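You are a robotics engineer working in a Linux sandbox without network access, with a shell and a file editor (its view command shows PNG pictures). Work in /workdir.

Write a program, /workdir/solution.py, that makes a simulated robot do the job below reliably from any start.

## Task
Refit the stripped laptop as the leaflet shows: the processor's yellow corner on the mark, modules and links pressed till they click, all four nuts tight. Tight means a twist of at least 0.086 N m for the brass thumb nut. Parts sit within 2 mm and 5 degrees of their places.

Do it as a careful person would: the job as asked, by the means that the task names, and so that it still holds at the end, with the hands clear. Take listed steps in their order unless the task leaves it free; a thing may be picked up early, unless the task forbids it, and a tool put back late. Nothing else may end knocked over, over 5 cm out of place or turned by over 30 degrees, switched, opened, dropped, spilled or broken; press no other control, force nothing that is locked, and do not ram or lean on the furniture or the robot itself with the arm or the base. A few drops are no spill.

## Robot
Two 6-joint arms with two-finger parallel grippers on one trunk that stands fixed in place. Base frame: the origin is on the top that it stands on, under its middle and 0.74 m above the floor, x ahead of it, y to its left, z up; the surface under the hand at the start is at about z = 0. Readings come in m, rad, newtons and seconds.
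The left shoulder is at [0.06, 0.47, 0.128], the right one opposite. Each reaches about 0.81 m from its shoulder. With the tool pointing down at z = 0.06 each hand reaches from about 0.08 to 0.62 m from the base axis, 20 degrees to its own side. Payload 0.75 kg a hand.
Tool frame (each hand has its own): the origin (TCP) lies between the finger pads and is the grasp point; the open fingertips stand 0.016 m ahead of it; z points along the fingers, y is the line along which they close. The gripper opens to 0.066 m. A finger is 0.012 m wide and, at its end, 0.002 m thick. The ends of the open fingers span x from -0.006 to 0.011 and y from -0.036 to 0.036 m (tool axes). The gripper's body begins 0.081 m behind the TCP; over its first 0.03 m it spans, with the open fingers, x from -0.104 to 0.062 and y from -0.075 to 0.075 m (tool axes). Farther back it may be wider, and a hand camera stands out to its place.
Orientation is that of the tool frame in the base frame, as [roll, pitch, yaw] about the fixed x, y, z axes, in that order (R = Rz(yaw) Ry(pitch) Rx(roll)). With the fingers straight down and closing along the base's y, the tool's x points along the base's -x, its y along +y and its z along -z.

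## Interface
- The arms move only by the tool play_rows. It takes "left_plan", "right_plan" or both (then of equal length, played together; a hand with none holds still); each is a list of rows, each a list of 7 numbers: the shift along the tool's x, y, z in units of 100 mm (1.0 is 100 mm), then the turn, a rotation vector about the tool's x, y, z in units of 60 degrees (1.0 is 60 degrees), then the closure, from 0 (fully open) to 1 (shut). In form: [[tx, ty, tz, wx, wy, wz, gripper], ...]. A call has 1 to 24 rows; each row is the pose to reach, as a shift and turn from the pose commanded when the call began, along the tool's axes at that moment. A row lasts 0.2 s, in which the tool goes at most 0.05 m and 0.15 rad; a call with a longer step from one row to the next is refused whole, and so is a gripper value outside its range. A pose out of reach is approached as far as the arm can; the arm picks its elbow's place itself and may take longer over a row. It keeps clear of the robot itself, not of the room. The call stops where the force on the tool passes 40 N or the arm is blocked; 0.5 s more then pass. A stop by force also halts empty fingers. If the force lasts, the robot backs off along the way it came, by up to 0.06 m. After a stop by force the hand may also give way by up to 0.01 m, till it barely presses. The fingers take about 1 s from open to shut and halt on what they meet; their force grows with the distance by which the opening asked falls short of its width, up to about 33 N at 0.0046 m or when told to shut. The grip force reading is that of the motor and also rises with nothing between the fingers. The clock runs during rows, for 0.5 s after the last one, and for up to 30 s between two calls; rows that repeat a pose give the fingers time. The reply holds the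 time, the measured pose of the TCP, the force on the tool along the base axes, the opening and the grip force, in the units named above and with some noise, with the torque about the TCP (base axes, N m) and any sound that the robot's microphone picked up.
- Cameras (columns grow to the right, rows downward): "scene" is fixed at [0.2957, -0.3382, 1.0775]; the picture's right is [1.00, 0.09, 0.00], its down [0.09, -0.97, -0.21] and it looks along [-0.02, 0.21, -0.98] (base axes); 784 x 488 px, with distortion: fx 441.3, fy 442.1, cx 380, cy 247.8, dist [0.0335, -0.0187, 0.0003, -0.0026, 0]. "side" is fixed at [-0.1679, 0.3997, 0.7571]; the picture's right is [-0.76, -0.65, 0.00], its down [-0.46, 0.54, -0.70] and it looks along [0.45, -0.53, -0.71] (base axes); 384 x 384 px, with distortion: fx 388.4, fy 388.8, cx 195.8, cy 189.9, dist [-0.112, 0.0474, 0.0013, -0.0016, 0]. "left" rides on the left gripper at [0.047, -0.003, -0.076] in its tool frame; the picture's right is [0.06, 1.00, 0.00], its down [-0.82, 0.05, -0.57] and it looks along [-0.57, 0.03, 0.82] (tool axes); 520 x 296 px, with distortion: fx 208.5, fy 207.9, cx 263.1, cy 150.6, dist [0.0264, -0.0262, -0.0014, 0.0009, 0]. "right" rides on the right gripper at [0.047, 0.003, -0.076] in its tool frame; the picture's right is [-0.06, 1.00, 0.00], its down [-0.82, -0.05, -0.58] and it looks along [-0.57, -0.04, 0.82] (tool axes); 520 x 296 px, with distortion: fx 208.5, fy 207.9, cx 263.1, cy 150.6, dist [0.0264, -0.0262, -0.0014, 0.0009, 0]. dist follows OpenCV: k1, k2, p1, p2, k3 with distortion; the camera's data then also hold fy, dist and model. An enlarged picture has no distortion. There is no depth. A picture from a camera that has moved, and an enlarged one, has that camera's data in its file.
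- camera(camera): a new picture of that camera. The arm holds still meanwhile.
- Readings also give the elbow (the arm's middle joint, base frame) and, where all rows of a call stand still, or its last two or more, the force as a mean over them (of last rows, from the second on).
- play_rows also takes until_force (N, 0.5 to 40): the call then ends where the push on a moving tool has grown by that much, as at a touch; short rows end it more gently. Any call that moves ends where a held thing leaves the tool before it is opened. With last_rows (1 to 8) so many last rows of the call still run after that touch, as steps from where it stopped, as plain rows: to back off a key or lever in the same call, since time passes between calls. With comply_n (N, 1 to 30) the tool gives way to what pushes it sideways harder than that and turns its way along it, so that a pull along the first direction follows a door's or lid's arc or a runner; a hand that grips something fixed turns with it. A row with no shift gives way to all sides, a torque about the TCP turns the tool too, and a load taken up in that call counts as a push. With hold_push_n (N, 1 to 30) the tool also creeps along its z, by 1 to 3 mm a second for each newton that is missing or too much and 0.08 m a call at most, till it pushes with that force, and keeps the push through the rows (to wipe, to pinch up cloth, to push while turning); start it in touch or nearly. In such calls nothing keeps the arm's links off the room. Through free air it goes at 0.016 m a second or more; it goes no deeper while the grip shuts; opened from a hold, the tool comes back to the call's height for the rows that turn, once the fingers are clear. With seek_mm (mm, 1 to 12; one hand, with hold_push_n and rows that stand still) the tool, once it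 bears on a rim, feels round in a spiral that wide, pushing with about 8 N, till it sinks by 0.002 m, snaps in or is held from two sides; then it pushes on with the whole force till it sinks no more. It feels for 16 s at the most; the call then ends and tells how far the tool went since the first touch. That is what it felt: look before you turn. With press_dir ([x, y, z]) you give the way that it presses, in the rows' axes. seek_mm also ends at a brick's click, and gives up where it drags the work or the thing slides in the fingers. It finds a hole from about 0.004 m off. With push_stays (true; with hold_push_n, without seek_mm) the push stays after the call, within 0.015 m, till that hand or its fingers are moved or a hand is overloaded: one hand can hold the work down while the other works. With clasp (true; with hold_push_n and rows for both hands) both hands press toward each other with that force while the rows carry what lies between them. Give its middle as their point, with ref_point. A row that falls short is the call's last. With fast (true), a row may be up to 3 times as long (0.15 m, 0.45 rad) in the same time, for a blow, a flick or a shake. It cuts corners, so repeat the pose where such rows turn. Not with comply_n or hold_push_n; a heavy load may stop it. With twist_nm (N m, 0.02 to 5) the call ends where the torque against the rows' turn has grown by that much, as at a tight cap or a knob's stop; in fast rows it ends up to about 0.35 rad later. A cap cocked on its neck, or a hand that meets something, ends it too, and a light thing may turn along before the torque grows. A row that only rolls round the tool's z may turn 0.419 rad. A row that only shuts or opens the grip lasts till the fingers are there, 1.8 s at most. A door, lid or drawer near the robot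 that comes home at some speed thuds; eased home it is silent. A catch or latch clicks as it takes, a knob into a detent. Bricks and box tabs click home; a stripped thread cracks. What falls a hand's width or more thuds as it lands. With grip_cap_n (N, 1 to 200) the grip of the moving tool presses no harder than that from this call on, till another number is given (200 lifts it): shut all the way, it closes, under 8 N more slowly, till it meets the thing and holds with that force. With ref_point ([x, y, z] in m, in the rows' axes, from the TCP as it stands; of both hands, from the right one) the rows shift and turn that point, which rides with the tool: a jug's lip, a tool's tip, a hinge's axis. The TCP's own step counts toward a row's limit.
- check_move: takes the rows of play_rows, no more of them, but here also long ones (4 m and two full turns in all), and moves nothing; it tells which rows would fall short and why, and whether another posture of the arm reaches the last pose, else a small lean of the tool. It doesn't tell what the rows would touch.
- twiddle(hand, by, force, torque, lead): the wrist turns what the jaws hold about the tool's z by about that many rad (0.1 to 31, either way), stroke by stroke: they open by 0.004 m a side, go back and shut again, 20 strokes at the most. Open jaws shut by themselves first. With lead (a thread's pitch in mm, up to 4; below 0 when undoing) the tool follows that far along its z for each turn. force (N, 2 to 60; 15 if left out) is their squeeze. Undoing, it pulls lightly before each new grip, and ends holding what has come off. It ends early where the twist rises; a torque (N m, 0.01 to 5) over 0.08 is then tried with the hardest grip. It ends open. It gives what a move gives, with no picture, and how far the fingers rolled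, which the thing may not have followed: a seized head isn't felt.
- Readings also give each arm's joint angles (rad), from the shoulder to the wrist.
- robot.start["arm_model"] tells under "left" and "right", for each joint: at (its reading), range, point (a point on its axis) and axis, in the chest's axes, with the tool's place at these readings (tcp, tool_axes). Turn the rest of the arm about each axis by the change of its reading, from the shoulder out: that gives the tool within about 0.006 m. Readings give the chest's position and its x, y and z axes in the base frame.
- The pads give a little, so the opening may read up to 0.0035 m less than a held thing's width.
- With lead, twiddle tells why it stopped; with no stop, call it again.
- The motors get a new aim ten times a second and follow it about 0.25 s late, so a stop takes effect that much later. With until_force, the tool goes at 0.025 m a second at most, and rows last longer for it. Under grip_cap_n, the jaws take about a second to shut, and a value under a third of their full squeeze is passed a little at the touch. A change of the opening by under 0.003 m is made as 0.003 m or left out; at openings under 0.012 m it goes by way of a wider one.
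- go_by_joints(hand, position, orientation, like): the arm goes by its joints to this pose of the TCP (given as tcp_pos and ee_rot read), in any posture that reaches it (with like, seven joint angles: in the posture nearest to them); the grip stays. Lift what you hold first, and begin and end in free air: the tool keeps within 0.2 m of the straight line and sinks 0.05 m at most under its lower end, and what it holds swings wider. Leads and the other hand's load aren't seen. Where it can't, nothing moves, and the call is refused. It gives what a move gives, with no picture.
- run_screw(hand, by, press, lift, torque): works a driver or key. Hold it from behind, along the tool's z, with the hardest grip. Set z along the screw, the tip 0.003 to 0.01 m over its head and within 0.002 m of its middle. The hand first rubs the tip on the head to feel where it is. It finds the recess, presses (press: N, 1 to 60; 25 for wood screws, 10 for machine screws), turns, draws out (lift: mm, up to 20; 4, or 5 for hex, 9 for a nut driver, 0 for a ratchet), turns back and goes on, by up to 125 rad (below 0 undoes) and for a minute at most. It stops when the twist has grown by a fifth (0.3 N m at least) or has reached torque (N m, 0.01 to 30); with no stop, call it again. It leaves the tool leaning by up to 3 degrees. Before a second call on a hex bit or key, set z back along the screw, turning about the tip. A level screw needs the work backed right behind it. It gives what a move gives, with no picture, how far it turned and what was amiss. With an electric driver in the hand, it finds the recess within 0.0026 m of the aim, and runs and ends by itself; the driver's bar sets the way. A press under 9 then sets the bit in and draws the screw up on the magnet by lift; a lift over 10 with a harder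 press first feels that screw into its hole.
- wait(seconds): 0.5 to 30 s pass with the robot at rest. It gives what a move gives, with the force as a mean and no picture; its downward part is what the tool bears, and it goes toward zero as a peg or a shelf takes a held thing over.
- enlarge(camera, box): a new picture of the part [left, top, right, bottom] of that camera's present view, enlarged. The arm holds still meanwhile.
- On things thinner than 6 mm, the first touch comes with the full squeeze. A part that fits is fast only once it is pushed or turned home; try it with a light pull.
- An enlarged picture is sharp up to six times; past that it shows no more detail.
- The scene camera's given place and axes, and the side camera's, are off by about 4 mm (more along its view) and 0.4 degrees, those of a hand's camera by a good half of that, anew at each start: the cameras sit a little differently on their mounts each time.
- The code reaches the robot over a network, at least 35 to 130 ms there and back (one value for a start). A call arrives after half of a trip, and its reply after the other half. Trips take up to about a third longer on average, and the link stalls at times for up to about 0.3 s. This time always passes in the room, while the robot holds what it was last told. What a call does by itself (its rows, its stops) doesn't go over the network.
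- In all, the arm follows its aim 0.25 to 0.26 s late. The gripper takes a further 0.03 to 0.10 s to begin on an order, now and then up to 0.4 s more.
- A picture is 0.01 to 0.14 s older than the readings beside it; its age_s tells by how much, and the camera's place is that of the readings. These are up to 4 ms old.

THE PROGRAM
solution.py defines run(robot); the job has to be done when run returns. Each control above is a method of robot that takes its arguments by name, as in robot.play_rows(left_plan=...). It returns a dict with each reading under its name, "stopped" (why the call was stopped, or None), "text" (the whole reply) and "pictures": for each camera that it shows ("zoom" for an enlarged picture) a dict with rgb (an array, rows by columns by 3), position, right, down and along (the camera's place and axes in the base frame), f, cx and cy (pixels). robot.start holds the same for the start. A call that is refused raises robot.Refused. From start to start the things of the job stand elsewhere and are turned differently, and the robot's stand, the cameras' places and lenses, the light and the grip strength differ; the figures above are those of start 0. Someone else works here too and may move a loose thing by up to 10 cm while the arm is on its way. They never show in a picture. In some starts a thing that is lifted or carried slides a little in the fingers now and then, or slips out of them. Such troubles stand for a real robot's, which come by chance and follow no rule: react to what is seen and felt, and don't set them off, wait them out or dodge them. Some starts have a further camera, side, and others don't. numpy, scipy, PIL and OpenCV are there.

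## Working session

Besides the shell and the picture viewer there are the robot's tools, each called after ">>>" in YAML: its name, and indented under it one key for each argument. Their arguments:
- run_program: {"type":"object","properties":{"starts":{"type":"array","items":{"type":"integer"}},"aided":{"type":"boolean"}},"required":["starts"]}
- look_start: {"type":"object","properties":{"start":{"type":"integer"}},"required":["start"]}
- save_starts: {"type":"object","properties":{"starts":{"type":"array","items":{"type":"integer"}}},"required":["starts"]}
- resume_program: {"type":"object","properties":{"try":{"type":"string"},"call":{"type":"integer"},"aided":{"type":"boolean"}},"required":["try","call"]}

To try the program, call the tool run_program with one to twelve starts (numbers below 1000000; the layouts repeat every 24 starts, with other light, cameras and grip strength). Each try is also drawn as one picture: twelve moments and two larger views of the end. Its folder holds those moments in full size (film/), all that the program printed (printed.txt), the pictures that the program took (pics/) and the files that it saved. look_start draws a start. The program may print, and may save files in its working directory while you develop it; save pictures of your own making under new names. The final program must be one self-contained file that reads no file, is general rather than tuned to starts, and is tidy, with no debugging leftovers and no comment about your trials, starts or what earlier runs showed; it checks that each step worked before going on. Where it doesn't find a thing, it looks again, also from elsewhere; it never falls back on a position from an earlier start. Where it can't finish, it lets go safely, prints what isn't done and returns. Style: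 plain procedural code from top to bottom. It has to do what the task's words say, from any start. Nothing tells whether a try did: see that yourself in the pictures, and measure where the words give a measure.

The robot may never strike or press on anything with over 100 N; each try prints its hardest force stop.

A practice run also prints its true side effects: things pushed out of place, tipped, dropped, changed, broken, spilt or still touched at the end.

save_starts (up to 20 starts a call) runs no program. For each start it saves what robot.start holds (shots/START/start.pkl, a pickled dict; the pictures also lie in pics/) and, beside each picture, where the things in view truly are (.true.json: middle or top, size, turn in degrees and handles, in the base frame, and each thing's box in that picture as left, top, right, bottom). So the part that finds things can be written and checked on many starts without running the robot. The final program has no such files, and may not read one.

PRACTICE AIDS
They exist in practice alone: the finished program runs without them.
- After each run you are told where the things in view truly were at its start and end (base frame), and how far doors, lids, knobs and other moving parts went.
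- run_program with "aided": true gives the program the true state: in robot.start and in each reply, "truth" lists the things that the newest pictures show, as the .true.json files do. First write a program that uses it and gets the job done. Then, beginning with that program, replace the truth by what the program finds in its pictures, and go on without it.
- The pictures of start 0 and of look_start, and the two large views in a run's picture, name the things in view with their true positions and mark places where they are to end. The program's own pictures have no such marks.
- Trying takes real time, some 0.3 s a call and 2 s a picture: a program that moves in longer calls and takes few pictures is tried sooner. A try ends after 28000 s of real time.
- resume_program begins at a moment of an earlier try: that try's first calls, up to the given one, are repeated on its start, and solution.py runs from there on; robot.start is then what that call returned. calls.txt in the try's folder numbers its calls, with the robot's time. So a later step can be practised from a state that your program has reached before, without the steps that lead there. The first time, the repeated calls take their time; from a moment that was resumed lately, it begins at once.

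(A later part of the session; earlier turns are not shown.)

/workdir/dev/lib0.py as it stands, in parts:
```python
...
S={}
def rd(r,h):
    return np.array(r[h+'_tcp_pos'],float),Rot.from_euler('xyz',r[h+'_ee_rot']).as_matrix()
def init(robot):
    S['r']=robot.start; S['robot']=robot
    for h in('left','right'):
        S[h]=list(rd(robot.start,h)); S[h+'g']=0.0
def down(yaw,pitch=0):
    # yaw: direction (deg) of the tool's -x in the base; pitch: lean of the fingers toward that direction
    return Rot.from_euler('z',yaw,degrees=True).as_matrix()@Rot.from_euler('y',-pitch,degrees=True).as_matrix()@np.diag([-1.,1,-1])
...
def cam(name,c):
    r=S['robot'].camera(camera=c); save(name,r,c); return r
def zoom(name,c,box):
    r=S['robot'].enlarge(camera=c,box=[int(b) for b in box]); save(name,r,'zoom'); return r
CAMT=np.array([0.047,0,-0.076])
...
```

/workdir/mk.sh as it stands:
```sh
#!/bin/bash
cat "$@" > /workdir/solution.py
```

View /tmp/a.png

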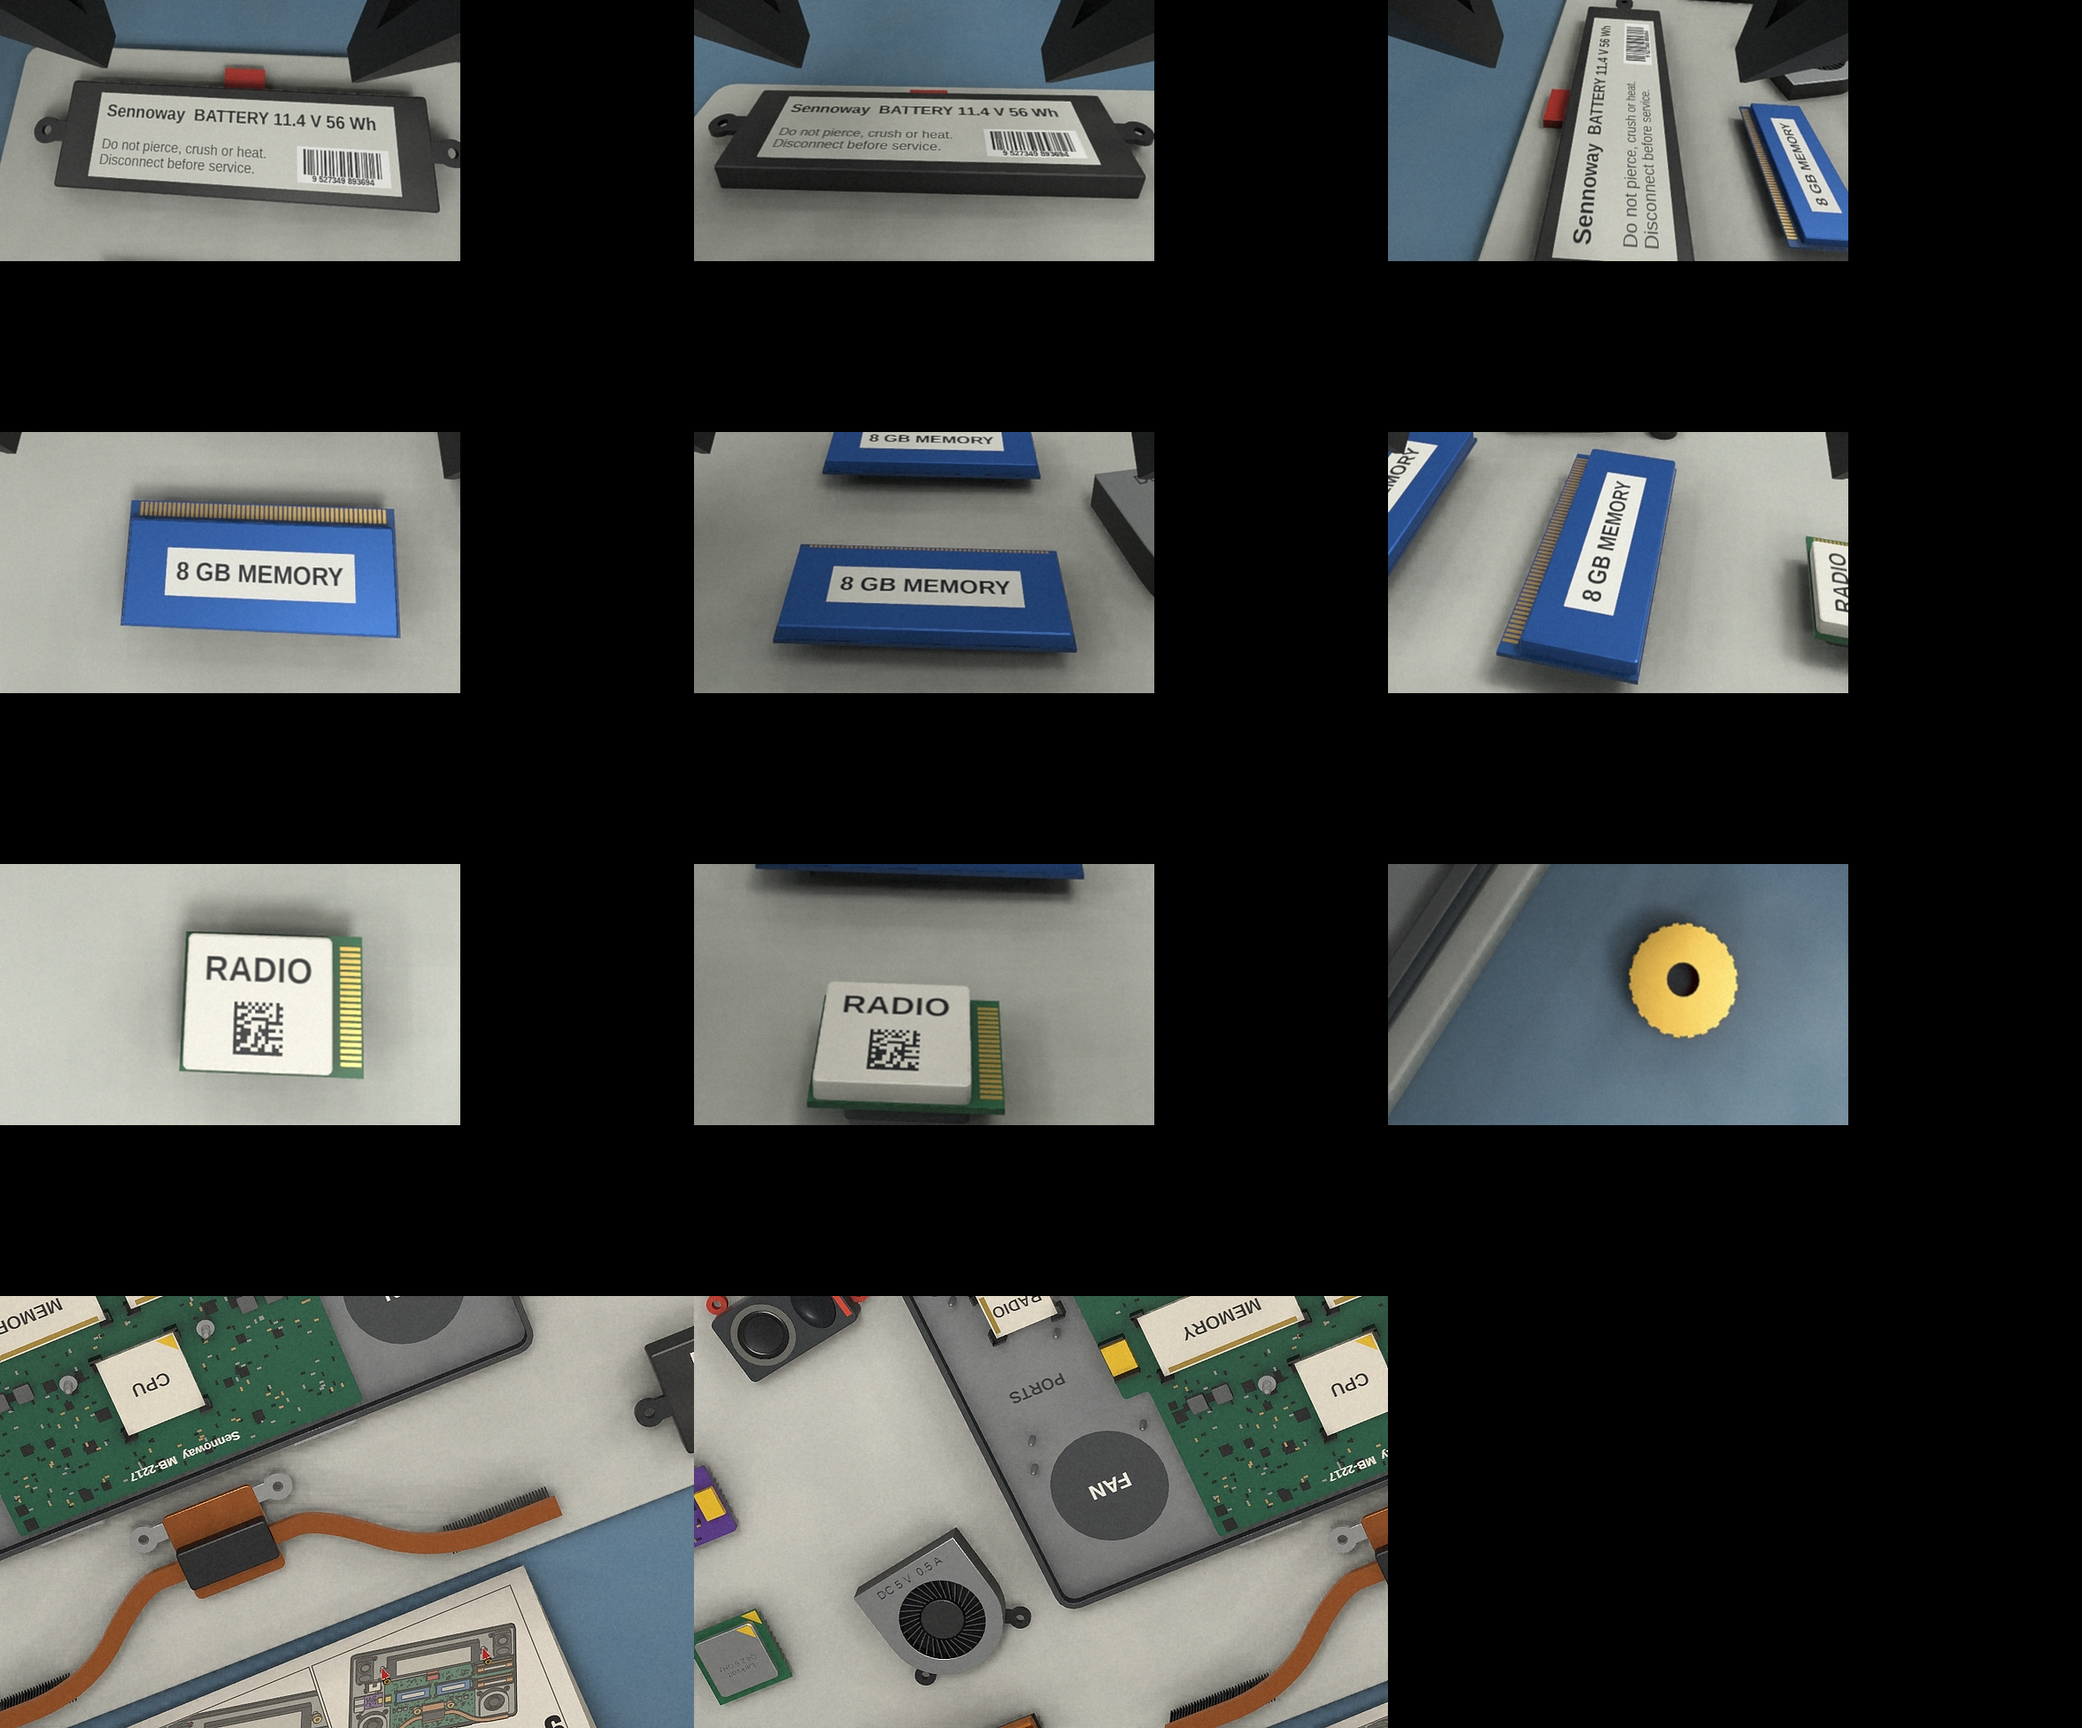

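```bash
cd /workdir; cat > dev/kin.py <<'E'
import numpy as np
from scipy.spatial.transform import Rotation as Rot
J6=[0,1,3,4,5,6]
def poe(m,q):
    T=np.eye(4)
    for j,qq in zip(J6,q):
        a=np.array(m['axis'][j]);a=a/np.linalg.norm(a);p=np.array(m['point'][j])
        R=Rot.from_rotvec(a*(qq-m['at'][j])).as_matrix()
        A=np.eye(4);A[:3,:3]=R;A[:3,3]=p-R@p
        T=T@A
    B=np.eye(4);B[:3,:3]=np.array(m['tool_axes']).T;B[:3,3]=m['tcp']
    return T@B
E
python3 - <<'E'
import pickle,glob,numpy as np,sys
sys.path.insert(0,'dev')
from kin import *
np.set_printoptions(precision=4,suppress=True,linewidth=160)
for s in (14,0,5):
  st=pickle.load(open(f'shots/{s}/start.pkl','rb'))
  for h in('left','right'):
    m=st['arm_model'][h]
    # zero pose
    T=np.eye(4);out=[]
    for j in J6:
        a=np.array(m['axis'][j]);p=np.array(m['point'][j])
        out.append(f"{(T[:3,:3]@p+T[:3,3])}{(T[:3,:3]@a).round(3)}")
        R=Rot.from_rotvec(a*(0-m['at'][j])).as_matrix();A=np.eye(4);A[:3,:3]=R;A[:3,3]=p-R@p;T=T@A
    if s==14: print('\n'.join(out))
    print(s,h,poe(m,np.zeros(6))[:3].ravel(),st['chest position'])
    c=st['pictures'][h];R=Rot.from_euler('xyz',st[h+'_ee_rot']).as_matrix()
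    print('   cam',R.T@(c['position']-st[h+'_tcp_pos']),R.T@c['along'],R.T@c['right'],c['f'],c['rgb'].shape)
st=pickle.load(open('shots/14/start.pkl','rb'))
for f in sorted(glob.glob('runs/007_start14/*_45w.pkl'))[::2]:
    d=pickle.load(open(f,'rb'))
    for h in('left','right'):
        T=poe(st['arm_model'][h],np.array(d[h+'_joint angles'])[J6])
        print(((T[:3,3]+d['chest position']-d[h+'_tcp_pos'])*1000).round(1),np.degrees(Rot.from_matrix(T[:3,:3]@Rot.from_euler('xyz',d[h+'_ee_rot']).as_matrix().T).as_rotvec()).round(2),end='   ')
    print()
for s in range(24):
    st=pickle.load(open(f'shots/{s}/start.pkl','rb'));p=st['pictures']
    print(s,p['scene']['position'].round(2),p['scene']['f'],'side' in p,p['left']['f'],p['right']['f'],p['left']['rgb'].shape,np.round(st['left_tcp_pos'],2),np.round(st['right_tcp_pos'],2))
E
grep -n "^right t 6[4-9]" runs/007_start14/printed.txt | head -3; cat runs/007_start14/calls.txt | sed -n 1,4p
```

```text
[ 0.06   0.47  -0.048][ 0.  0. -1.]
[0.06 0.47 0.  ][0. 1. 0.]
[0.1195 0.47   0.3   ][0. 1. 0.]
[0.1195 0.47   0.5   ][-0. -0. -1.]
[0.1195 0.47   0.6001][0. 1. 0.]
[0.1195 0.4699 0.7049][ 0.  0. -1.]
14 left [ 1.      0.0009 -0.0009  0.1194 -0.0009  1.     -0.0001  0.47    0.0009  0.0001  1.      0.7999] [-0.0, 0.0001, 0.1281]
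   cam [ 0.0461 -0.0031 -0.0762] [-0.572   0.0351  0.8195] [ 0.0579  0.9983 -0.0022] 208.5 (296, 520, 3)
[ 0.06  -0.47  -0.048][0. 0. 1.]
[ 0.06 -0.47  0.  ][0. 1. 0.]
[ 0.1196 -0.47    0.3001][ 0.  1. -0.]
[ 0.1196 -0.47    0.5   ][0. 0. 1.]
[ 0.1197 -0.47    0.6001][-0.  1. -0.]
[ 0.1197 -0.47    0.7048][0. 0. 1.]
14 right [ 1.     -0.001  -0.0007  0.1197  0.001   1.      0.     -0.47    0.0007 -0.      1.      0.7998] [-0.0, 0.0001, 0.1281]
   cam [ 0.0464  0.0034 -0.0751] [-0.5729 -0.0349  0.8189] [-0.0614  0.9981 -0.0002] 208.5 (296, 520, 3)
0 left [ 1.      0.001  -0.0009  0.1194 -0.0009  1.     -0.      0.4701  0.0009 -0.      1.      0.7998] [-0.0, 0.0001, 0.1282]
   cam [ 0.0478 -0.0031 -0.0759] [-0.5733  0.0342  0.8186] [ 0.0589  0.9983 -0.0004] 208.5 (296, 520, 3)
0 right [ 1.     -0.0008 -0.0009  0.1195  0.0007  1.      0.0001 -0.4699  0.0008 -0.      1.      0.7998] [-0.0, 0.0001, 0.1282]
   cam [ 0.0471  0.002  -0.0753] [-0.5736 -0.0357  0.8184] [-0.062   0.998   0.0001] 208.5 (296, 520, 3)
5 left [ 1.      0.0008 -0.0009  0.1194 -0.0009  1.     -0.0001  0.47    0.0008  0.      1.      0.7999] [0.0001, 0.0002, 0.1281]
   cam [ 0.0476 -0.0017 -0.0759] [-0.5723  0.0342  0.8194] [0.0605 0.9982 0.0007] 208.5 (296, 520, 3)
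5 right [ 1.     -0.0007 -0.0006  0.1195  0.0008  1.      0.     -0.47    0.0006  0.      1.      0.7997] [0.0001, 0.0002, 0.1281]
   cam [ 0.048   0.0029 -0.0751] [-0.5727 -0.0349  0.819 ] [-0.0594  0.9982  0.0011] 208.5 (296, 520, 3)
22:right t 64.1 cmd [ 0.4885 -0.0321  0.1015] err mm [-31.1572 -61.2017 -19.4155] rot [ 0.45 -2.83 -2.72] F [-5.0, -4.4, -1.1] open 0.066 None []
23:right t 66.9 cmd [ 0.4251 -0.0551  0.0952] err mm [-32.5365 -57.6548 -30.8652] rot [-0.76 -1.95 -2.62] F [3.0, 5.0, -0.5] open 0.066 None []
1 1.8 s play_rows
2 3.6 s play_rows
3 3.7 s camera
4 3.9 s enlargeTraceback (most recent call last):
  File "<stdin>", line 23, in <module>
KeyError: 'left_joint angles'
```

```bash
cd /workdir; python3 - <<'E'
import pickle,glob,numpy as np,sys
sys.path.insert(0,'dev')
from kin import *
np.set_printoptions(precision=4,suppress=True,linewidth=160)
d=pickle.load(open('runs/007_start14/cpu0_45w.pkl','rb'));print(d)
for s in range(24):
    st=pickle.load(open(f'shots/{s}/start.pkl','rb'));p=st['pictures']
    print(s,p['scene']['position'].round(2),p['scene']['f'],'side' in p,p['left']['f'],p['right']['f'],p['left']['rgb'].shape,np.round(st['left_tcp_pos'],2),np.round(st['right_tcp_pos'],2))
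E
```

```text
{'stopped': None, 'text': 'taken', 'taken': '', 'truth': [{'name': 'blower fan', 'centre': [0.352, 0.205, 0.014], 'size': [0.064, 0.059, 0.012], 'yaw': -77.0, 'tilt': 0, 'foot_top_z': [0.008, 0.02]}, {'name': 'blue marked speaker', 'centre': [0.22, 0.239, 0.014], 'size': [0.043, 0.067, 0.012], 'yaw': -63.0, 'tilt': 0, 'foot_top_z': [0.008, 0.02]}, {'name': 'blower fan', 'centre': [0.398, -0.259, 0.014], 'size': [0.064, 0.059, 0.012], 'yaw': 100.0, 'tilt': 0, 'foot_top_z': [0.008, 0.02]}, {'name': 'red marked speaker', 'centre': [0.236, -0.256, 0.014], 'size': [0.043, 0.067, 0.012], 'yaw': 9.0, 'tilt': 0, 'foot_top_z': [0.008, 0.02]}, {'name': 'processor', 'centre': [0.381, -0.356, 0.017], 'size': [0.038, 0.038, 0.005], 'yaw': -90.0, 'tilt': 0, 'foot_top_z': [0.015, 0.02]}, {'name': 'copper heat sink', 'centre': [0.464, -0.041, 0.017], 'size': [0.292, 0.069, 0.019], 'yaw': -90.0, 'tilt': 0, 'foot_top_z': [0.008, 0.027]}, {'name': 'purple port board', 'centre': [0.306, -0.355, 0.02], 'size': [0.058, 0.052, 0.01], 'yaw': -90.0, 'tilt': 0, 'foot_top_z': [0.015, 0.025]}, {'name': 'flat battery', 'centre': [0.474, 0.259, 0.015], 'size': [0.215, 0.063, 0.013], 'yaw': -90.0, 'tilt': 0, 'foot_top_z': [0.008, 0.021]}, {'name': 'memory module', 'centre': [0.393, 0.289, 0.018], 'size': [0.068, 0.03, 0.005], 'yaw': -90.0, 'tilt': 0, 'foot_top_z': [0.015, 0.02]}, {'name': 'solid state drive', 'centre': [0.473, -0.281, 0.019], 'size': [0.078, 0.022, 0.008], 'yaw': -90.0, 'tilt': 0, 'foot_top_z': [0.015, 0.023]}, {'name': 'memory module', 'centre': [0.331, 0.289, 0.018], 'size': [0.068, 0.03, 0.005], 'yaw': -90.0, 'tilt': 0, 'foot_top_z': [0.015, 0.02]}, {'name': 'solid state drive', 'centre': [0.473, -0.396, 0.019], 'size': [0.078, 0.022, 0.008], 'yaw': -90.0, 'tilt': 0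, 'foot_top_z': [0.015, 0.023]}, {'name': 'radio card', 'centre': [0.269, 0.289, 0.018], 'size': [0.03, 0.022, 0.005], 'yaw': -90.0, 'tilt': 0, 'foot_top_z': [0.015, 0.02]}, {'name': 'yellow link', 'centre': [0.54, -0.415, 0.004], 'size': [0.028, 0.014, 0.008], 'yaw': 18.0, 'tilt': 0, 'foot_top_z': [0.0, 0.008]}, {'name': 'red link', 'centre': [0.239, -0.453, 0.012], 'size': [0.022, 0.025, 0.008], 'yaw': -34.0, 'tilt': 0, 'foot_top_z': [0.008, 0.016]}, {'name': 'brass thumb nut', 'centre': [0.159, 0.063, 0.005], 'size': [0.015, 0.015, 0.009], 'yaw': -5.0, 'tilt': 0, 'foot_top_z': [0.0, 0.009]}], 'pic': {'position': array([ 0.2721, -0.3534,  0.1314]), 'right': array([0.0596, 0.9981, 0.0164]), 'down': array([ 0.478 , -0.043 ,  0.8774]), 'along': array([ 0.8764, -0.0445, -0.4796]), 'f': 208.5, 'cx': 263.1, 'cy': 150.6, 'fy': 207.9, 'dist': array([ 0.0264, -0.0262, -0.0014,  0.0009,  0.    ]), 'model': 'radial', 'age_s': 0.107}}
0 [ 0.3  -0.34  1.08] 441.3 True 208.5 208.5 (296, 520, 3) [0.33 0.12 0.26] [ 0.36 -0.21  0.22]
1 [-0.06 -0.24  1.05] 661.3 True 208.5 208.5 (296, 520, 3) [0.31 0.28 0.27] [ 0.35 -0.05  0.22]
2 [-0.03 -0.07  1.07] 665.7 True 208.5 208.5 (296, 520, 3) [0.36 0.26 0.25] [ 0.35 -0.07  0.22]
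3 [-0.08 -0.29  1.1 ] 575.6 True 208.5 208.5 (296, 520, 3) [0.31 0.28 0.28] [ 0.39 -0.61  0.22]
4 [0.16 0.82 0.4 ] 665.7 True 208.5 208.5 (296, 520, 3) [0.28 0.21 0.31] [ 0.29 -0.02  0.22]
5 [-0.04 -0.52  0.94] 510.1 True 208.5 208.5 (296, 520, 3) [0.33 0.26 0.28] [ 0.35 -0.04  0.22]
6 [-0.02 -0.13  1.05] 665.7 True 208.5 208.5 (296, 520, 3) [0.32 0.15 0.22] [ 0.32 -0.14  0.22]
7 [ 0.06 -0.11  1.13] 648.8 True 208.5 208.5 (296, 520, 3) [0.29 0.2  0.31] [ 0.35 -0.07  0.22]
8 [-0.26  0.57  0.55] 665.7 True 208.5 208.5 (296, 520, 3) [0.37 0.19 0.22] [ 0.33 -0.13  0.25]
9 [0.02 0.46 0.89] 447.5 True 208.5 208.5 (296, 520, 3) [0.42 0.37 0.25] [ 0.35 -0.04  0.22]
10 [-0.05 -0.43  1.38] 665.7 True 208.5 208.5 (296, 520, 3) [0.34 0.11 0.22] [ 0.31 -0.17  0.27]
11 [ 0.14 -0.    1.09] 573.7 True 208.5 208.5 (296, 520, 3) [0.37 0.29 0.26] [ 0.35 -0.05  0.22]
12 [ 0.09 -0.15  1.12] 665.7 True 208.5 208.5 (296, 520, 3) [0.33 0.25 0.26] [ 0.29 -0.01  0.22]
13 [-0.11 -0.4   1.42] 665.7 True 208.5 208.5 (296, 520, 3) [0.3  0.3  0.32] [ 0.3  -0.58  0.22]
14 [-0.    0.1   1.07] 518.6 True 208.5 208.5 (296, 520, 3) [0.31 0.32 0.34] [ 0.4  -0.47  0.2 ]
15 [-0.3   0.55  0.63] 549.1 True 208.5 208.5 (296, 520, 3) [0.29 0.2  0.28] [ 0.35 -0.05  0.22]
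16 [-0.08 -0.28  1.05] 656.8 True 208.5 208.5 (296, 520, 3) [0.37 0.19 0.22] [ 0.32 -0.14  0.24]
17 [-0.18  0.45  0.84] 564.2 True 208.5 208.5 (296, 520, 3) [0.4  0.32 0.24] [ 0.3  -0.58  0.21]
18 [-0.01  0.52  0.87] 527.2 True 208.5 208.5 (296, 520, 3) [0.38 0.35 0.29] [ 0.35 -0.07  0.22]
19 [ 0.06 -0.07  1.1 ] 665.7 True 208.5 208.5 (296, 520, 3) [0.39 0.29 0.22] [ 0.29 -0.03  0.22]
20 [ 0.08 -0.23  1.09] 503.6 True 208.5 208.5 (296, 520, 3) [0.29 0.3  0.33] [ 0.29 -0.01  0.22]
21 [ 0.13 -0.04  1.13] 655.4 True 208.5 208.5 (296, 520, 3) [0.32 0.31 0.29] [ 0.29 -0.01  0.22]
22 [-0.11 -0.06  1.08] 656.5 True 208.5 208.5 (296, 520, 3) [0.36 0.27 0.22] [ 0.3  -0.58  0.21]
23 [-0.11 -0.38  1.36] 665.7 True 208.5 208.5 (296, 520, 3) [0.39 0.24 0.22] [ 0.35 -0.06  0.22]
```

```bash
cd /workdir
cat >> dev/lib0.py <<'E'
def Rz(a): return Rot.from_euler('z',a).as_matrix()
def Ry(a): return Rot.from_euler('y',a).as_matrix()
SH={'left':np.array([0.06,0.47,0.1281]),'right':np.array([0.06,-0.47,0.1281])}
L1=np.hypot(0.0595,0.3);A0=np.arctan2(0.0595,0.3)
def ik(h,p,R):
    W=p-0.1998*R[:,2]-SH[h];q1=np.arctan2(W[1],W[0]);r=np.hypot(W[0],W[1])
    c=(W@W-L1**2-0.09)/(0.6*L1)
    if abs(c)>1: return None
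    g=np.arccos(c);q3=g+A0;q2=np.arctan2(r,W[2])-np.arctan2(0.3*np.sin(g),L1+0.3*c)-A0
    M=(Rz(q1)@Ry(q2+q3)).T@R
    return np.array([q1,q2,q3,np.arctan2(M[1,2],M[0,2]),np.arccos(M[2,2]),np.arctan2(M[2,1],-M[2,0])])
def fk(h,q):
    A=Rz(q[0])@Ry(q[1]);B=A@Ry(q[2]);R=B@Rz(q[3])@Ry(q[4])@Rz(q[5])
    return SH[h]+A@[0.0595,0,0.3]+B[:,2]*0.3+R[:,2]*0.1998,R
def okq(q):
    return q is not None and q[1]<1.15 and q[2]>0.5 and q[2]<2.9 and 0.3<q[4]<2.1 and abs(q[5])<2.9 and abs(q[3])<2
def viewpose(target,dist,yaw,tilt,up=20):
    R=down(yaw,tilt+up-34.8)
    d=Rot.from_euler('z',yaw,degrees=True).apply([np.sin(np.radians(tilt)),0,-np.cos(np.radians(tilt))])
    return np.array(target)-d*dist-R@CAMT,R
def jmove(h,q,g=None,hold=1,**kw):
    if g is None: g=S[h+'g']
    S[h+'g']=g
    p0,R0=S[h];q0=ik(h,p0,R0)
    n=1
    while True:
        P=[fk(h,q0+(q-q0)*i/n) for i in range(n+1)]
        if all(np.linalg.norm(a[0]-b[0])<0.045 and Rot.from_matrix(a[1].T@b[1]).magnitude()<0.14 for a,b in zip(P,P[1:])): break
        n+=1
    P=P[1:]+[P[-1]]*hold
    while P:
        C,P=P[:24],P[24:]
        p0,R0=S[h]
        rows=[[float(x) for x in [*(R0.T@(p-p0)*10),*(Rot.from_matrix(R0.T@R).as_rotvec()/(np.pi/3)),g]] for p,R in C]
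        r=S['robot'].play_rows(**{h+'_plan':rows},**kw);S['r']=r;S[h]=list(C[-1])
    qm=ik(h,*rd(r,h))
    S.setdefault('log',[]).append((h,q0,q,qm,{k:v for k,v in r.items() if k not in('pictures','truth')}))
    pickle.dump(S['log'],open('log.pkl','wb'))
    print(h,r['time'],'q',q.round(2),'err mrad',((qm-q)*1000).round(1),r['stopped'],r['text'][:r['text'].find('time:')])
    return r
def save(name,r,key):
    p=r['pictures'][key]
    Image.fromarray(p['rgb']).save(name+'.png')
    d={'pic':{k:v for k,v in p.items() if k!='rgb'},'read':{k:v for k,v in S['r'].items() if k!='pictures'},'nlog':len(S.get('log',[]))}
    pickle.dump(d,open(name+'.pkl','wb'))
def proj(c,X):
    d=np.array(X)-c['position'];return np.array([c['cx']+c['f']*(d@c['right'])/(d@c['along']),c['cy']+c['f']*(d@c['down'])/(d@c['along'])]).T
E
cat > dev/e1.py <<'E'
def run(robot):
    init(robot)
    T=robot.start['truth'];y0=[t for t in T if 'sink' in t['name']][0]['centre'][1]
    print(robot.check_move(right_plan=[[0,0,0,0,0,0,0],[0,5,0,0,0,0,0]]))
    jmove('right',ik('right',np.array([0.3,-0.7,0.3]),down(-40)))
    jmove('left',ik('left',np.array([0.3,0.7,0.3]),down(40)))
    sc=robot.start['pictures']['scene'];k=0
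    for x in (0.24,0.36,0.48):
        for y in np.arange(-0.4,0.41,0.16):
            P=proj(sc,[[x+a,y+y0+b,0.015] for a in(-.07,.07) for b in (-.09,.09)])
            b=np.r_[P.min(0),P.max(0)].clip(0,[784,488,784,488])
            if b[2]-b[0]>20 and b[3]-b[1]>20: zoom(f'sc{k:02d}','scene',b)
            k+=1
    rng=np.random.default_rng(int(abs(sc['position'][0])*1e4))
    for h in('right','left'):
        sg=1 if h=='right' else -1
        jmove(h,ik(h,np.array([0.3,-0.3*sg,0.25]),down(0)))
        k=0
        while k<22:
            t=[rng.uniform(0.24,0.38),y0+rng.uniform(-0.13,0.13),0.015]
            p,R=viewpose(t,rng.uniform(0.16,0.26),sg*rng.uniform(-60,170),rng.uniform(0,40),15)
            q=ik(h,p,R)
            if not okq(q) or p[2]<0.09 or p[0]>0.42: continue
            qm=ik(h,*S[h])
            if min(fk(h,qm+(q-qm)*a)[0][2] for a in np.linspace(0,1,9))<0.085: continue
            jmove(h,q)
            cam(f'{h}{k:02d}w',h)
            zoom(f'{h}{k:02d}',h,[133,0,393,148]);k+=1
        jmove(h,ik(h,np.array([0.3,-0.3*sg,0.25]),down(0)))
        jmove(h,ik(h,np.array([0.3,-0.7*sg,0.3]),down(-40*sg)))
E
./mk.sh dev/lib0.py dev/e1.py
```

```text
(no output)
```

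>>> run_program:
  starts: [2,8,0]
  aided: true

```text
start 2: the program ran to its end; ended at 178 s after 161 calls; force stops 0; side effects: none; picture: runs/008_start2/film.png
truly, at the start (base frame, m): blower fan middle [0.394, 0.191, 0.014], turned -90.0 degrees; blue marked speaker middle [0.164, 0.263, 0.011], turned 89.0 degrees; blower fan middle [0.394, -0.273, 0.014], turned -90.0 degrees; red marked speaker middle [0.189, -0.253, 0.014], turned 88.0 degrees; processor middle [0.381, -0.356, 0.017], turned -90.0 degrees; copper heat sink middle [0.464, -0.041, 0.017], turned -90.0 degrees; purple port board middle [0.306, -0.355, 0.02], turned -90.0 degrees; flat battery middle [0.474, 0.259, 0.015], turned -90.0 degrees; memory module middle [0.393, 0.289, 0.018], turned -90.0 degrees; solid state drive middle [0.473, -0.281, 0.019], turned -90.0 degrees; memory module middle [0.331, 0.289, 0.018], turned -90.0 degrees; solid state drive middle [0.472, -0.396, 0.019], turned -91.0 degrees; radio card middle [0.269, 0.289, 0.018], turned -90.0 degrees; yellow link middle [0.497, -0.418, 0.012], turned 68.0 degrees; red link middle [0.223, -0.446, 0.012], turned 151.0 degrees; brass thumb nut middle [0.177, 0.212, 0.007], turned -92.0 degrees
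truly, at the end (base frame, m): blower fan middle [0.394, 0.191, 0.014], turned -90.0 degrees; blue marked speaker middle [0.164, 0.263, 0.011], turned 89.0 degrees; blower fan middle [0.394, -0.273, 0.014], turned -90.0 degrees; red marked speaker middle [0.189, -0.253, 0.014], turned 88.0 degrees; processor middle [0.381, -0.356, 0.017], turned -90.0 degrees; copper heat sink middle [0.464, -0.041, 0.017], turned -90.0 degrees; purple port board middle [0.306, -0.355, 0.02], turned -90.0 degrees; flat battery middle [0.474, 0.259, 0.015], turned -90.0 degrees; memory module middle [0.393, 0.289, 0.018], turned -90.0 degrees; solid state drive middle [0.473, -0.281, 0.019], turned -90.0 degrees; memory module middle [0.331, 0.289, 0.018], turned -90.0 degrees; solid state drive middle [0.472, -0.396, 0.019], turned -91.0 degrees; radio card middle [0.269, 0.289, 0.018], turned -90.0 degrees; yellow link middle [0.497, -0.418, 0.012], turned 68.0 degrees; red link middle [0.223, -0.446, 0.012], turned 151.0 degrees; brass thumb nut middle [0.177, 0.212, 0.007], turned -92.0 degrees
39.8] None 
left 86.3 q [-0.62 -0.21  1.73  0.    1.62 -0.62] err mrad [ -2.3  14.5 -15.3  -1.1   8.6  -4. ] None 
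left 91.6 q [-1.07  0.59  1.04  0.25  1.44  1.82] err mrad [-2.2  1.5 -2.4  6.  15.2 -7.2] None 
left 95.4 q [-1.14  0.64  0.97 -0.    1.51  0.12] err mrad [ 0.9 -0.3 -0.8 10.9  3.4  3.5] None 
left 99.3 q [-1.24  0.55  1.23  0.17  1.39 -1.78] err mrad [ 0.1 23.1 -1.9  8.4  2.8  0.2] None 
left 104.9 q [-1.15  0.91  0.61  0.28  1.7   1.33] err mrad [-3.1  3.2 -5.6  4.5  6.4 -3.2] None 
left 107.7 q [-1.14  0.71  0.97 -0.15  1.22  0.53] err mrad [ -1.9  35.6 -20.5  11.3  17.6   2.5] None 
left 111.6 q [-1.33  0.52  1.06  0.23  1.47 -1.18] err mrad [-2.1 24.4  0.3 10.3 -3.4  0.5] None 
left 116.7 q [-1.16  0.34  1.31  0.12  1.5   1.53] err mrad [-4.7 24.1 -8.6  9.6  2.8 -4.3] None 
left 122.2 q [-1.04  0.63  0.94 -0.02  1.58 -1.19] err mrad [-3.7  2.8 -6.1 10.6  8.3  1.7] None 
left 127.3 q [-1.33  0.67  1.03  0.25  1.57  1.12] err mrad [ 0.9  1.9 -9.6  7.6  8.7 -2.8] None 
left 134.1 q [-0.85  0.4   1.31 -0.25  1.41 -1.61] err mrad [ -2.2  25.1 -14.9   7.4  13.    0.9] None 
left 139.0 q [-1.06  0.73  0.91  0.14  1.73  0.55] err mrad [ 2.8  3.3 -7.5  0.8  6.3 -6.8] None 
left 143.2 q [-1.    0.56  1.03 -0.15  1.58 -1.35] err mrad [ -1.5  34.9 -17.8   7.   14.6   6.9] None 
left 146.7 q [-1.13  0.7   0.96 -0.02  1.8  -0.07] err mrad [ 2.1  1.8 -4.2  5.1  6.4 -9. ] None 
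left 148.8 q [-1.    0.49  1.33 -0.01  1.21  0.12] err mrad [-1.7 22.8 -6.7  9.4  7.8 -6.5] None 
left 152.1 q [-0.7   0.45  1.31 -0.26  1.4   1.67] err mrad [ 0.2 22.4 -0.   4.8  4.7 -2.2] None 
left 154.9 q [-1.03  0.7   0.75  0.05  1.8   0.44] err mrad [-1.2 -0.  -2.3  4.5  6.8  4.4] None 
left 156.5 q [-1.03  0.81  0.66  0.12  1.97  0.39] err mrad [  2.4   5.2 -12.2   2.8   8.    5.8] None 
left 160.0 q [-0.97  0.38  1.34 -0.04  1.43  1.84] err mrad [-3.3 20.3 -6.   9.2  4.2 -8.2] None 
left 161.7 q [-1.1   0.33  1.3   0.06  1.51  1.61] err mrad [-2.3 23.3 -0.3  4.5  5.5 -2.8] None 
left 164.1 q [-0.81  0.42  1.41 -0.27  1.25  1.38] err mrad [ 0.3 -6.5 -2.7  5.   5.9 -0.4] None 
left 167.8 q [-1.14  0.41  1.33  0.17  1.16 -0.64] err mrad [-1.8  0.7  8.9  4.6  5.2  0.2] None 
left 171.1 q [-0.96  0.77  0.82 -0.15  1.43  0.89] err mrad [ -2.2   6.1 -10.2   7.3  11.1  -5.2] None 
left 175.1 q [-0.62 -0.21  1.73  0.    1.62 -0.62] err mrad [ 2.3  4.8 -3.7 -5.2  0.1  5.7] None 
left 178.2 q [ 0.76 -0.06  1.4   0.    1.8   0.07] err mrad [ 14.6   3.6  11.  -17.3  -4.4   4.3] None

start 8: the program ran to its end; ended at 171 s after 160 calls; force stops 0; side effects: none; picture: runs/008_start8/film.png
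truly, at the start (base frame, m): blower fan middle [0.394, 0.141, 0.014], turned -90.0 degrees; blue marked speaker middle [0.293, 0.127, 0.014], turned -90.0 degrees; blower fan middle [0.336, -0.543, 0.011], turned 40.0 degrees; red marked speaker middle [0.293, -0.308, 0.014], turned -90.0 degrees; processor middle [0.381, -0.406, 0.017], turned -90.0 degrees; copper heat sink middle [0.464, -0.091, 0.017], turned -90.0 degrees; purple port board middle [0.306, -0.405, 0.02], turned -90.0 degrees; flat battery middle [0.474, 0.209, 0.015], turned -90.0 degrees; memory module middle [0.393, 0.239, 0.018], turned -90.0 degrees; solid state drive middle [0.473, -0.331, 0.019], turned -90.0 degrees; memory module middle [0.331, 0.239, 0.018], turned -90.0 degrees; solid state drive middle [0.473, -0.446, 0.019], turned -90.0 degrees; radio card middle [0.269, 0.239, 0.018], turned -90.0 degrees; yellow link middle [0.436, -0.509, 0.012], turned 81.0 degrees; red link middle [0.29, -0.45, 0.012], turned -117.0 degrees; brass thumb nut middle [0.128, 0.05, 0.005], turned 160.0 degrees
truly, at the end (base frame, m): blower fan middle [0.394, 0.141, 0.014], turned -90.0 degrees; blue marked speaker middle [0.293, 0.127, 0.014], turned -90.0 degrees; blower fan middle [0.336, -0.543, 0.011], turned 40.0 degrees; red marked speaker middle [0.293, -0.308, 0.014], turned -90.0 degrees; processor middle [0.381, -0.406, 0.017], turned -90.0 degrees; copper heat sink middle [0.464, -0.091, 0.017], turned -90.0 degrees; purple port board middle [0.306, -0.405, 0.02], turned -90.0 degrees; flat battery middle [0.474, 0.209, 0.015], turned -90.0 degrees; memory module middle [0.393, 0.239, 0.018], turned -90.0 degrees; solid state drive middle [0.473, -0.331, 0.019], turned -90.0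 degrees; memory module middle [0.331, 0.239, 0.018], turned -90.0 degrees; solid state drive middle [0.473, -0.446, 0.019], turned -90.0 degrees; radio card middle [0.269, 0.239, 0.018], turned -90.0 degrees; yellow link middle [0.436, -0.509, 0.012], turned 81.0 degrees; red link middle [0.29, -0.45, 0.012], turned -117.0 degrees; brass thumb nut middle [0.128, 0.05, 0.005], turned 160.0 degrees
 q [-0.62 -0.21  1.73  0.    1.62 -0.62] err mrad [ 0.3  1.3  0.  -3.6  1.  -0.3] None 
left 100.7 q [-0.96  0.8   0.56 -0.07  1.96 -0.39] err mrad [ -2.6   1.7 -15.    7.9   9.3  -3.3] None 
left 104.2 q [-0.83  0.59  0.87 -0.1   1.64  1.21] err mrad [ -4.9  27.8 -15.3   6.1  10.9  -7.2] None 
left 108.7 q [-1.18  0.82  0.56 -0.06  1.77 -1.34] err mrad [ -1.6   9.  -18.4   8.4  11.3   4.6] None 
left 111.6 q [-1.01  0.68  0.92  0.01  1.44 -0.06] err mrad [ -5.   33.2 -18.2   9.7   8.4  -8.7] None 
left 113.3 q [-1.08  0.56  1.21  0.05  1.19 -0.27] err mrad [-2.2 27.4 -7.3  4.4  4.9 -0.6] None 
left 115.6 q [-1.03  0.6   1.09 -0.14  1.15  0.46] err mrad [-4.  -3.5  1.7 11.6  4.  -4.7] None 
left 117.7 q [-1.14  0.5   1.12  0.03  1.34 -0.17] err mrad [-1.4 21.9 -1.4  7.7 -7.3  3.7] None 
left 119.3 q [-1.11  0.36  1.33  0.02  1.39 -0.24] err mrad [ -3.3  27.5 -21.    5.5   6.4   4. ] None 
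left 122.2 q [-0.89  0.48  1.21 -0.19  1.36  1.1 ] err mrad [-4.3 -8.2  9.5 11.1 -0.3 -4.8] None 
left 126.8 q [-1.22  0.55  0.95  0.09  1.62 -1.34] err mrad [-1.5  2.7 -3.9  5.4  3.1  5.4] None 
left 130.0 q [-1.17  0.56  0.96  0.    1.62  0.05] err mrad [-6.6 -0.8 -3.5 13.5  1.3 -2.7] None 
left 132.1 q [-1.11  0.84  0.69 -0.06  1.52  0.57] err mrad [ -3.3   5.3 -14.5  12.2  14.7  -7.9] None 
left 134.2 q [-0.91  0.42  1.35 -0.06  1.19  0.3 ] err mrad [ 1.8 26.3 -4.2  4.3  0.5  4.2] None 
left 136.5 q [-1.03  0.43  1.3  -0.17  1.27  0.88] err mrad [-1.9 14.  10.7 14.  -3.5 -9.4] None 
left 139.0 q [-1.19  0.82  0.66  0.06  1.95  0.19] err mrad [ -2.5 -11.   18.7   6.2 -10.4   4.3] None 
left 142.0 q [-1.    0.54  1.1  -0.    1.5  -0.57] err mrad [ -2.1  27.1 -13.9   7.   12.2   2.2] None 
left 145.4 q [-1.11  0.66  1.   -0.08  1.37  0.59] err mrad [-0.1  1.7 -6.  14.2 12.6 -5.9] None 
left 148.1 q [-0.96  0.46  1.21 -0.2   1.48  1.58] err mrad [-6.4 20.5 -3.5 10.6 -4.7 -5.5] None 
left 153.6 q [-1.07  0.64  0.91  0.09  1.56 -1.32] err mrad [-0.1 -3.7  2.6  5.3  0.8  5.5] None 
left 158.5 q [-0.77  0.27  1.52 -0.34  1.26  1.34] err mrad [-3.6 14.8 -2.1  2.1 -1.   1.5] None 
left 160.8 q [-1.14  0.43  1.2  -0.05  1.39  0.39] err mrad [-5.4 -9.6 17.7  5.1 -7.6 -0.3] None 
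left 164.6 q [-0.92  0.91  0.55 -0.11  1.74 -1.04] err mrad [ -3.   16.7 -40.5   7.5  25.2  -3.2] None 
left 167.7 q [-0.62 -0.21  1.73  0.    1.62 -0.62] err mrad [ 1.5  2.4  0.3 -3.6 -0.4 -0.2] None 
left 170.7 q [ 0.76 -0.06  1.4   0.    1.8   0.07] err mrad [ 11.3  -5.3  20.9 -19.5  -7.1   8.6] None

start 0: the program crashed; ended at 148 s after 148 calls; force stops 0; side effects: none; picture: runs/008_start0/film.png
truly, at the start (base frame, m): blower fan middle [0.394, 0.091, 0.014], turned -90.0 degrees; blue marked speaker middle [0.165, 0.108, 0.01], turned 143.0 degrees; blower fan middle [0.394, -0.373, 0.014], turned -90.0 degrees; red marked speaker middle [0.266, -0.375, 0.014], turned 93.0 degrees; processor middle [0.381, -0.456, 0.017], turned -90.0 degrees; copper heat sink middle [0.464, -0.141, 0.017], turned -90.0 degrees; purple port board middle [0.306, -0.455, 0.02], turned -90.0 degrees; flat battery middle [0.537, 0.234, 0.013], turned -19.0 degrees; memory module middle [0.393, 0.189, 0.018], turned -90.0 degrees; solid state drive middle [0.473, -0.381, 0.019], turned -90.0 degrees; memory module middle [0.331, 0.189, 0.018], turned -90.0 degrees; solid state drive middle [0.473, -0.496, 0.019], turned -90.0 degrees; radio card middle [0.269, 0.189, 0.018], turned -90.0 degrees; yellow link middle [0.192, -0.507, 0.012], turned -85.0 degrees; red link middle [0.315, -0.319, 0.012], turned -92.0 degrees; brass thumb nut middle [0.09, 0.049, 0.005], turned 67.0 degrees
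truly, at the end (base frame, m): blower fan middle [0.394, 0.091, 0.014], turned -90.0 degrees; blue marked speaker middle [0.165, 0.108, 0.01], turned 143.0 degrees; blower fan middle [0.394, -0.373, 0.014], turned -90.0 degrees; red marked speaker middle [0.266, -0.375, 0.014], turned 93.0 degrees; processor middle [0.381, -0.456, 0.017], turned -90.0 degrees; copper heat sink middle [0.464, -0.141, 0.017], turned -90.0 degrees; purple port board middle [0.306, -0.455, 0.02], turned -90.0 degrees; flat battery middle [0.537, 0.234, 0.013], turned -19.0 degrees; memory module middle [0.393, 0.189, 0.018], turned -90.0 degrees; solid state drive middle [0.473, -0.381, 0.019], turned -90.0 degrees; memory module middle [0.331, 0.189, 0.018], turned -90.0 degrees; solid state drive middle [0.473, -0.496, 0.019], turned -90.0 degrees; radio card middle [0.269, 0.189, 0.018], turned -90.0 degrees; yellow link middle [0.192, -0.507, 0.012], turned -85.0 degrees; red link middle [0.315, -0.319, 0.012], turned -92.0 degrees; brass thumb nut middle [0.09, 0.049, 0.005], turned 67.0 degrees
ft 104.2 q [-1.05  0.51  1.11 -0.17  1.27  0.6 ] err mrad [-2.6 -5.4  4.2  3.7  5.1 -2.1] None 
left 106.6 q [-1.18  0.65  0.82 -0.01  1.74 -0.12] err mrad [-0.7 -6.1  5.4  2.3 -1.2  5.5] None 
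left 109.9 q [-0.88  0.82  0.59 -0.35  1.7   1.44] err mrad [ -1.2   8.  -22.2   3.9  13.1 -11.1] None 
left 114.5 q [-1.28  0.68  0.94  0.21  1.42 -1.12] err mrad [-1.5 24.3 -4.2  5.  -1.5  1. ] None 
left 116.1 q [-1.2   0.57  1.09  0.21  1.31 -0.94] err mrad [-0.1 21.9 -5.1  5.5  3.9 -2.5] None 
left 118.5 q [-1.06  0.76  0.84 -0.03  1.27  0.13] err mrad [-1.6  1.9 -9.3  4.5 12.4 -1.4] None 
left 120.2 q [-1.19  0.66  0.83  0.01  1.7   0.16] err mrad [ -5.1  34.4 -16.6   4.4  10.5  -6.8] None 
left 123.5 q [-1.35  0.69  1.01  0.31  1.42 -1.52] err mrad [ 10.    0.8 -26.  -12.4  26.2 102.9] None 
left 125.4 q [-1.24  0.75  0.67  0.23  1.52 -0.88] err mrad [   6.3   57.2 -118.7  -15.4   74.1   95.8] None 
left 127.2 q [-1.35  0.67  0.78  0.1   1.69 -1.57] err mrad [ 13.   57.  -76.1   4.9  52.  122.3] None 
left 129.3 q [-1.16  0.66  0.93  0.06  1.49 -0.71] err mrad [  11.2   66.8 -140.6   -3.6   94.   110.7] None 
left 130.7 q [-1.11  0.61  1.07  0.07  1.36 -0.59] err mrad [  11.3   96.3 -145.6   -9.    95.6  111.4] None 
left 133.8 q [-0.86  0.7   0.76 -0.17  1.57  1.  ] err mrad [ -25.3  261.6 -490.3   17.   265.6 -111.4] None 
left 135.6 q [-1.17  0.74  0.81  0.    1.66  0.06] err mrad [  83.   264.1 -512.9  -57.7  247.5  243. ] None 
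left 137.4 q [-1.2   0.33  1.39 -0.03  1.26  0.18] err mrad [ 144.4  105.4 -161.5 -115.    86.5  325.8] None 
left 139.4 q [-1.23  0.6   1.13  0.03  1.32 -0.32] err mrad [ 101.9   63.8 -148.4  -97.9   71.2  285.1] None 
left 141.1 q [-1.13  0.64  1.01  0.1   1.32 -0.52] err mrad [  93.   164.1 -323.2 -123.5  142.4  275.1] None 
left 144.4 q [-0.9   0.53  1.18 -0.32  1.33  1.28] err mrad [  76.6  308.4 -548.2  -79.6  311.9  146.7] None 
Traceback (most recent call last):
  File "solution.py", line 123, in run
    jmove(h,q)
    ~~~~~^^^^^
  File "solution.py", line 89, in jmove
    print(h,r['time'],'q',q.round(2),'err mrad',((qm-q)*1000).round(1),r['stopped'],r['text'][:r['text'].find('time:')])
                                                  ~~^~
TypeError: unsupported operand type(s) for -: 'NoneType' and 'float'
```

```bash
cd /workdir; head -c 700 runs/008_start0/printed.txt; echo; python3 - <<'E'
import pickle,numpy as np
np.set_printoptions(precision=3,suppress=True,linewidth=160)
L=pickle.load(open('runs/008_start0/log.pkl','rb'))
for h,q0,q,qm,r in L:
    if qm is not None and abs(qm-q).max()>0.1: print(q0,q,qm,{k:v for k,v in r.items() if k!='text'});break
E
python3 - <<'E'
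import pickle,numpy as np,matplotlib
matplotlib.use('Agg');import matplotlib.pyplot as plt
fig,ax=plt.subplots(2,6,figsize=(16,6))
for s,c in((2,'r'),(8,'g'),(0,'b')):
  L=pickle.load(open(f'/workdir/runs/008_start{s}/log.pkl','rb'))
  for h,q0,q,qm,r in L:
    if qm is None or abs(qm-q).max()>0.1: break
    for j in range(6): ax[int(h=='left'),j].plot((q-q0)[j],(qm-q)[j]*1000,c+'.')
plt.tight_layout();plt.savefig('/tmp/a.png',dpi=80)
E
```

```text
{'stopped': None, 'text': 'right hand would fall short: row 2 (row 2: the arm is stretched; short by 0.319 m and 0.0 rad; no clear posture reaches the last pose from here)', 'right hand would fall short': 'row 2 (row 2: the arm is stretched; short by 0.319 m and 0.0 rad; no clear posture reaches the last pose from here)', 'truth': [{'name': 'blower fan', 'centre': [0.394, 0.091, 0.014], 'size': [0.064, 0.059, 0.012], 'yaw': -90.0, 'tilt': 0, 'foot_top_z': [0.008, 0.02]}, {'name': 'blue marked speaker', 'centre': [0.165, 0.108, 0.01], 'size': [0.043, 0.067, 0.012], 'yaw': 143.0, 'tilt': 10, 'foot_top_z': [-0.002, 0.023]}, {'name': 'blower fan', 'centre': [0.394, -0.373, 0.014], 'size': [0.064
[-1.187  0.659  0.834  0.008  1.702  0.155] [-1.35   0.69   1.012  0.305  1.417 -1.52 ] [-1.34   0.691  0.986  0.293  1.444 -1.417] {'stopped': None, 'time': 123.5, 'left_tcp_pos': [0.2393, -0.043, 0.0983], 'left_ee_rot': [3.112, 0.29, -3.103], 'left_force': [1.0, -1.4, 2.0], 'left_moment': [0.1, 0.09, 0.01], 'left_opening': 0.066, 'left_finger_force': 0.1, 'left_joint angles': [1.34, 0.689, 0.0, 0.988, -0.291, 1.443, 1.415], 'left_elbow': [0.1143, 0.2389, 0.3212], 'left hand out of reach, approached as far as the arm can': "row 12 (row 12: the arm would meet the robot's body; short by 0.004 m and 0.087 rad)", 'right_tcp_pos': [0.2992, -0.6997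, 0.2957], 'right_ee_rot': [3.121, -0.009, 2.456], 'right_force': [-1.2, 4.2, -0.7], 'right_moment': [-0.28, -0.18, 0.1], 'right_opening': 0.066, 'right_finger_force': 0.1, 'right_joint angles': [-0.777, -0.061, 0.0, 1.415, 0.021, 1.799, -0.087], 'right_elbow': [0.089, -0.4991, 0.4309], "left joints allow a turn about the tool's z of": [0.0, -1.571], 'chest position': [-0.0, 0.0001, 0.1282], 'chest axes': [[1.0, 0.0, 0.0], [0.0, 1.0, 0.0], [0.0, 0.0, 1.0]]}Traceback (most recent call last):
  File "<stdin>", line 1, in <module>
ModuleNotFoundError: No module named 'matplotlib'
```

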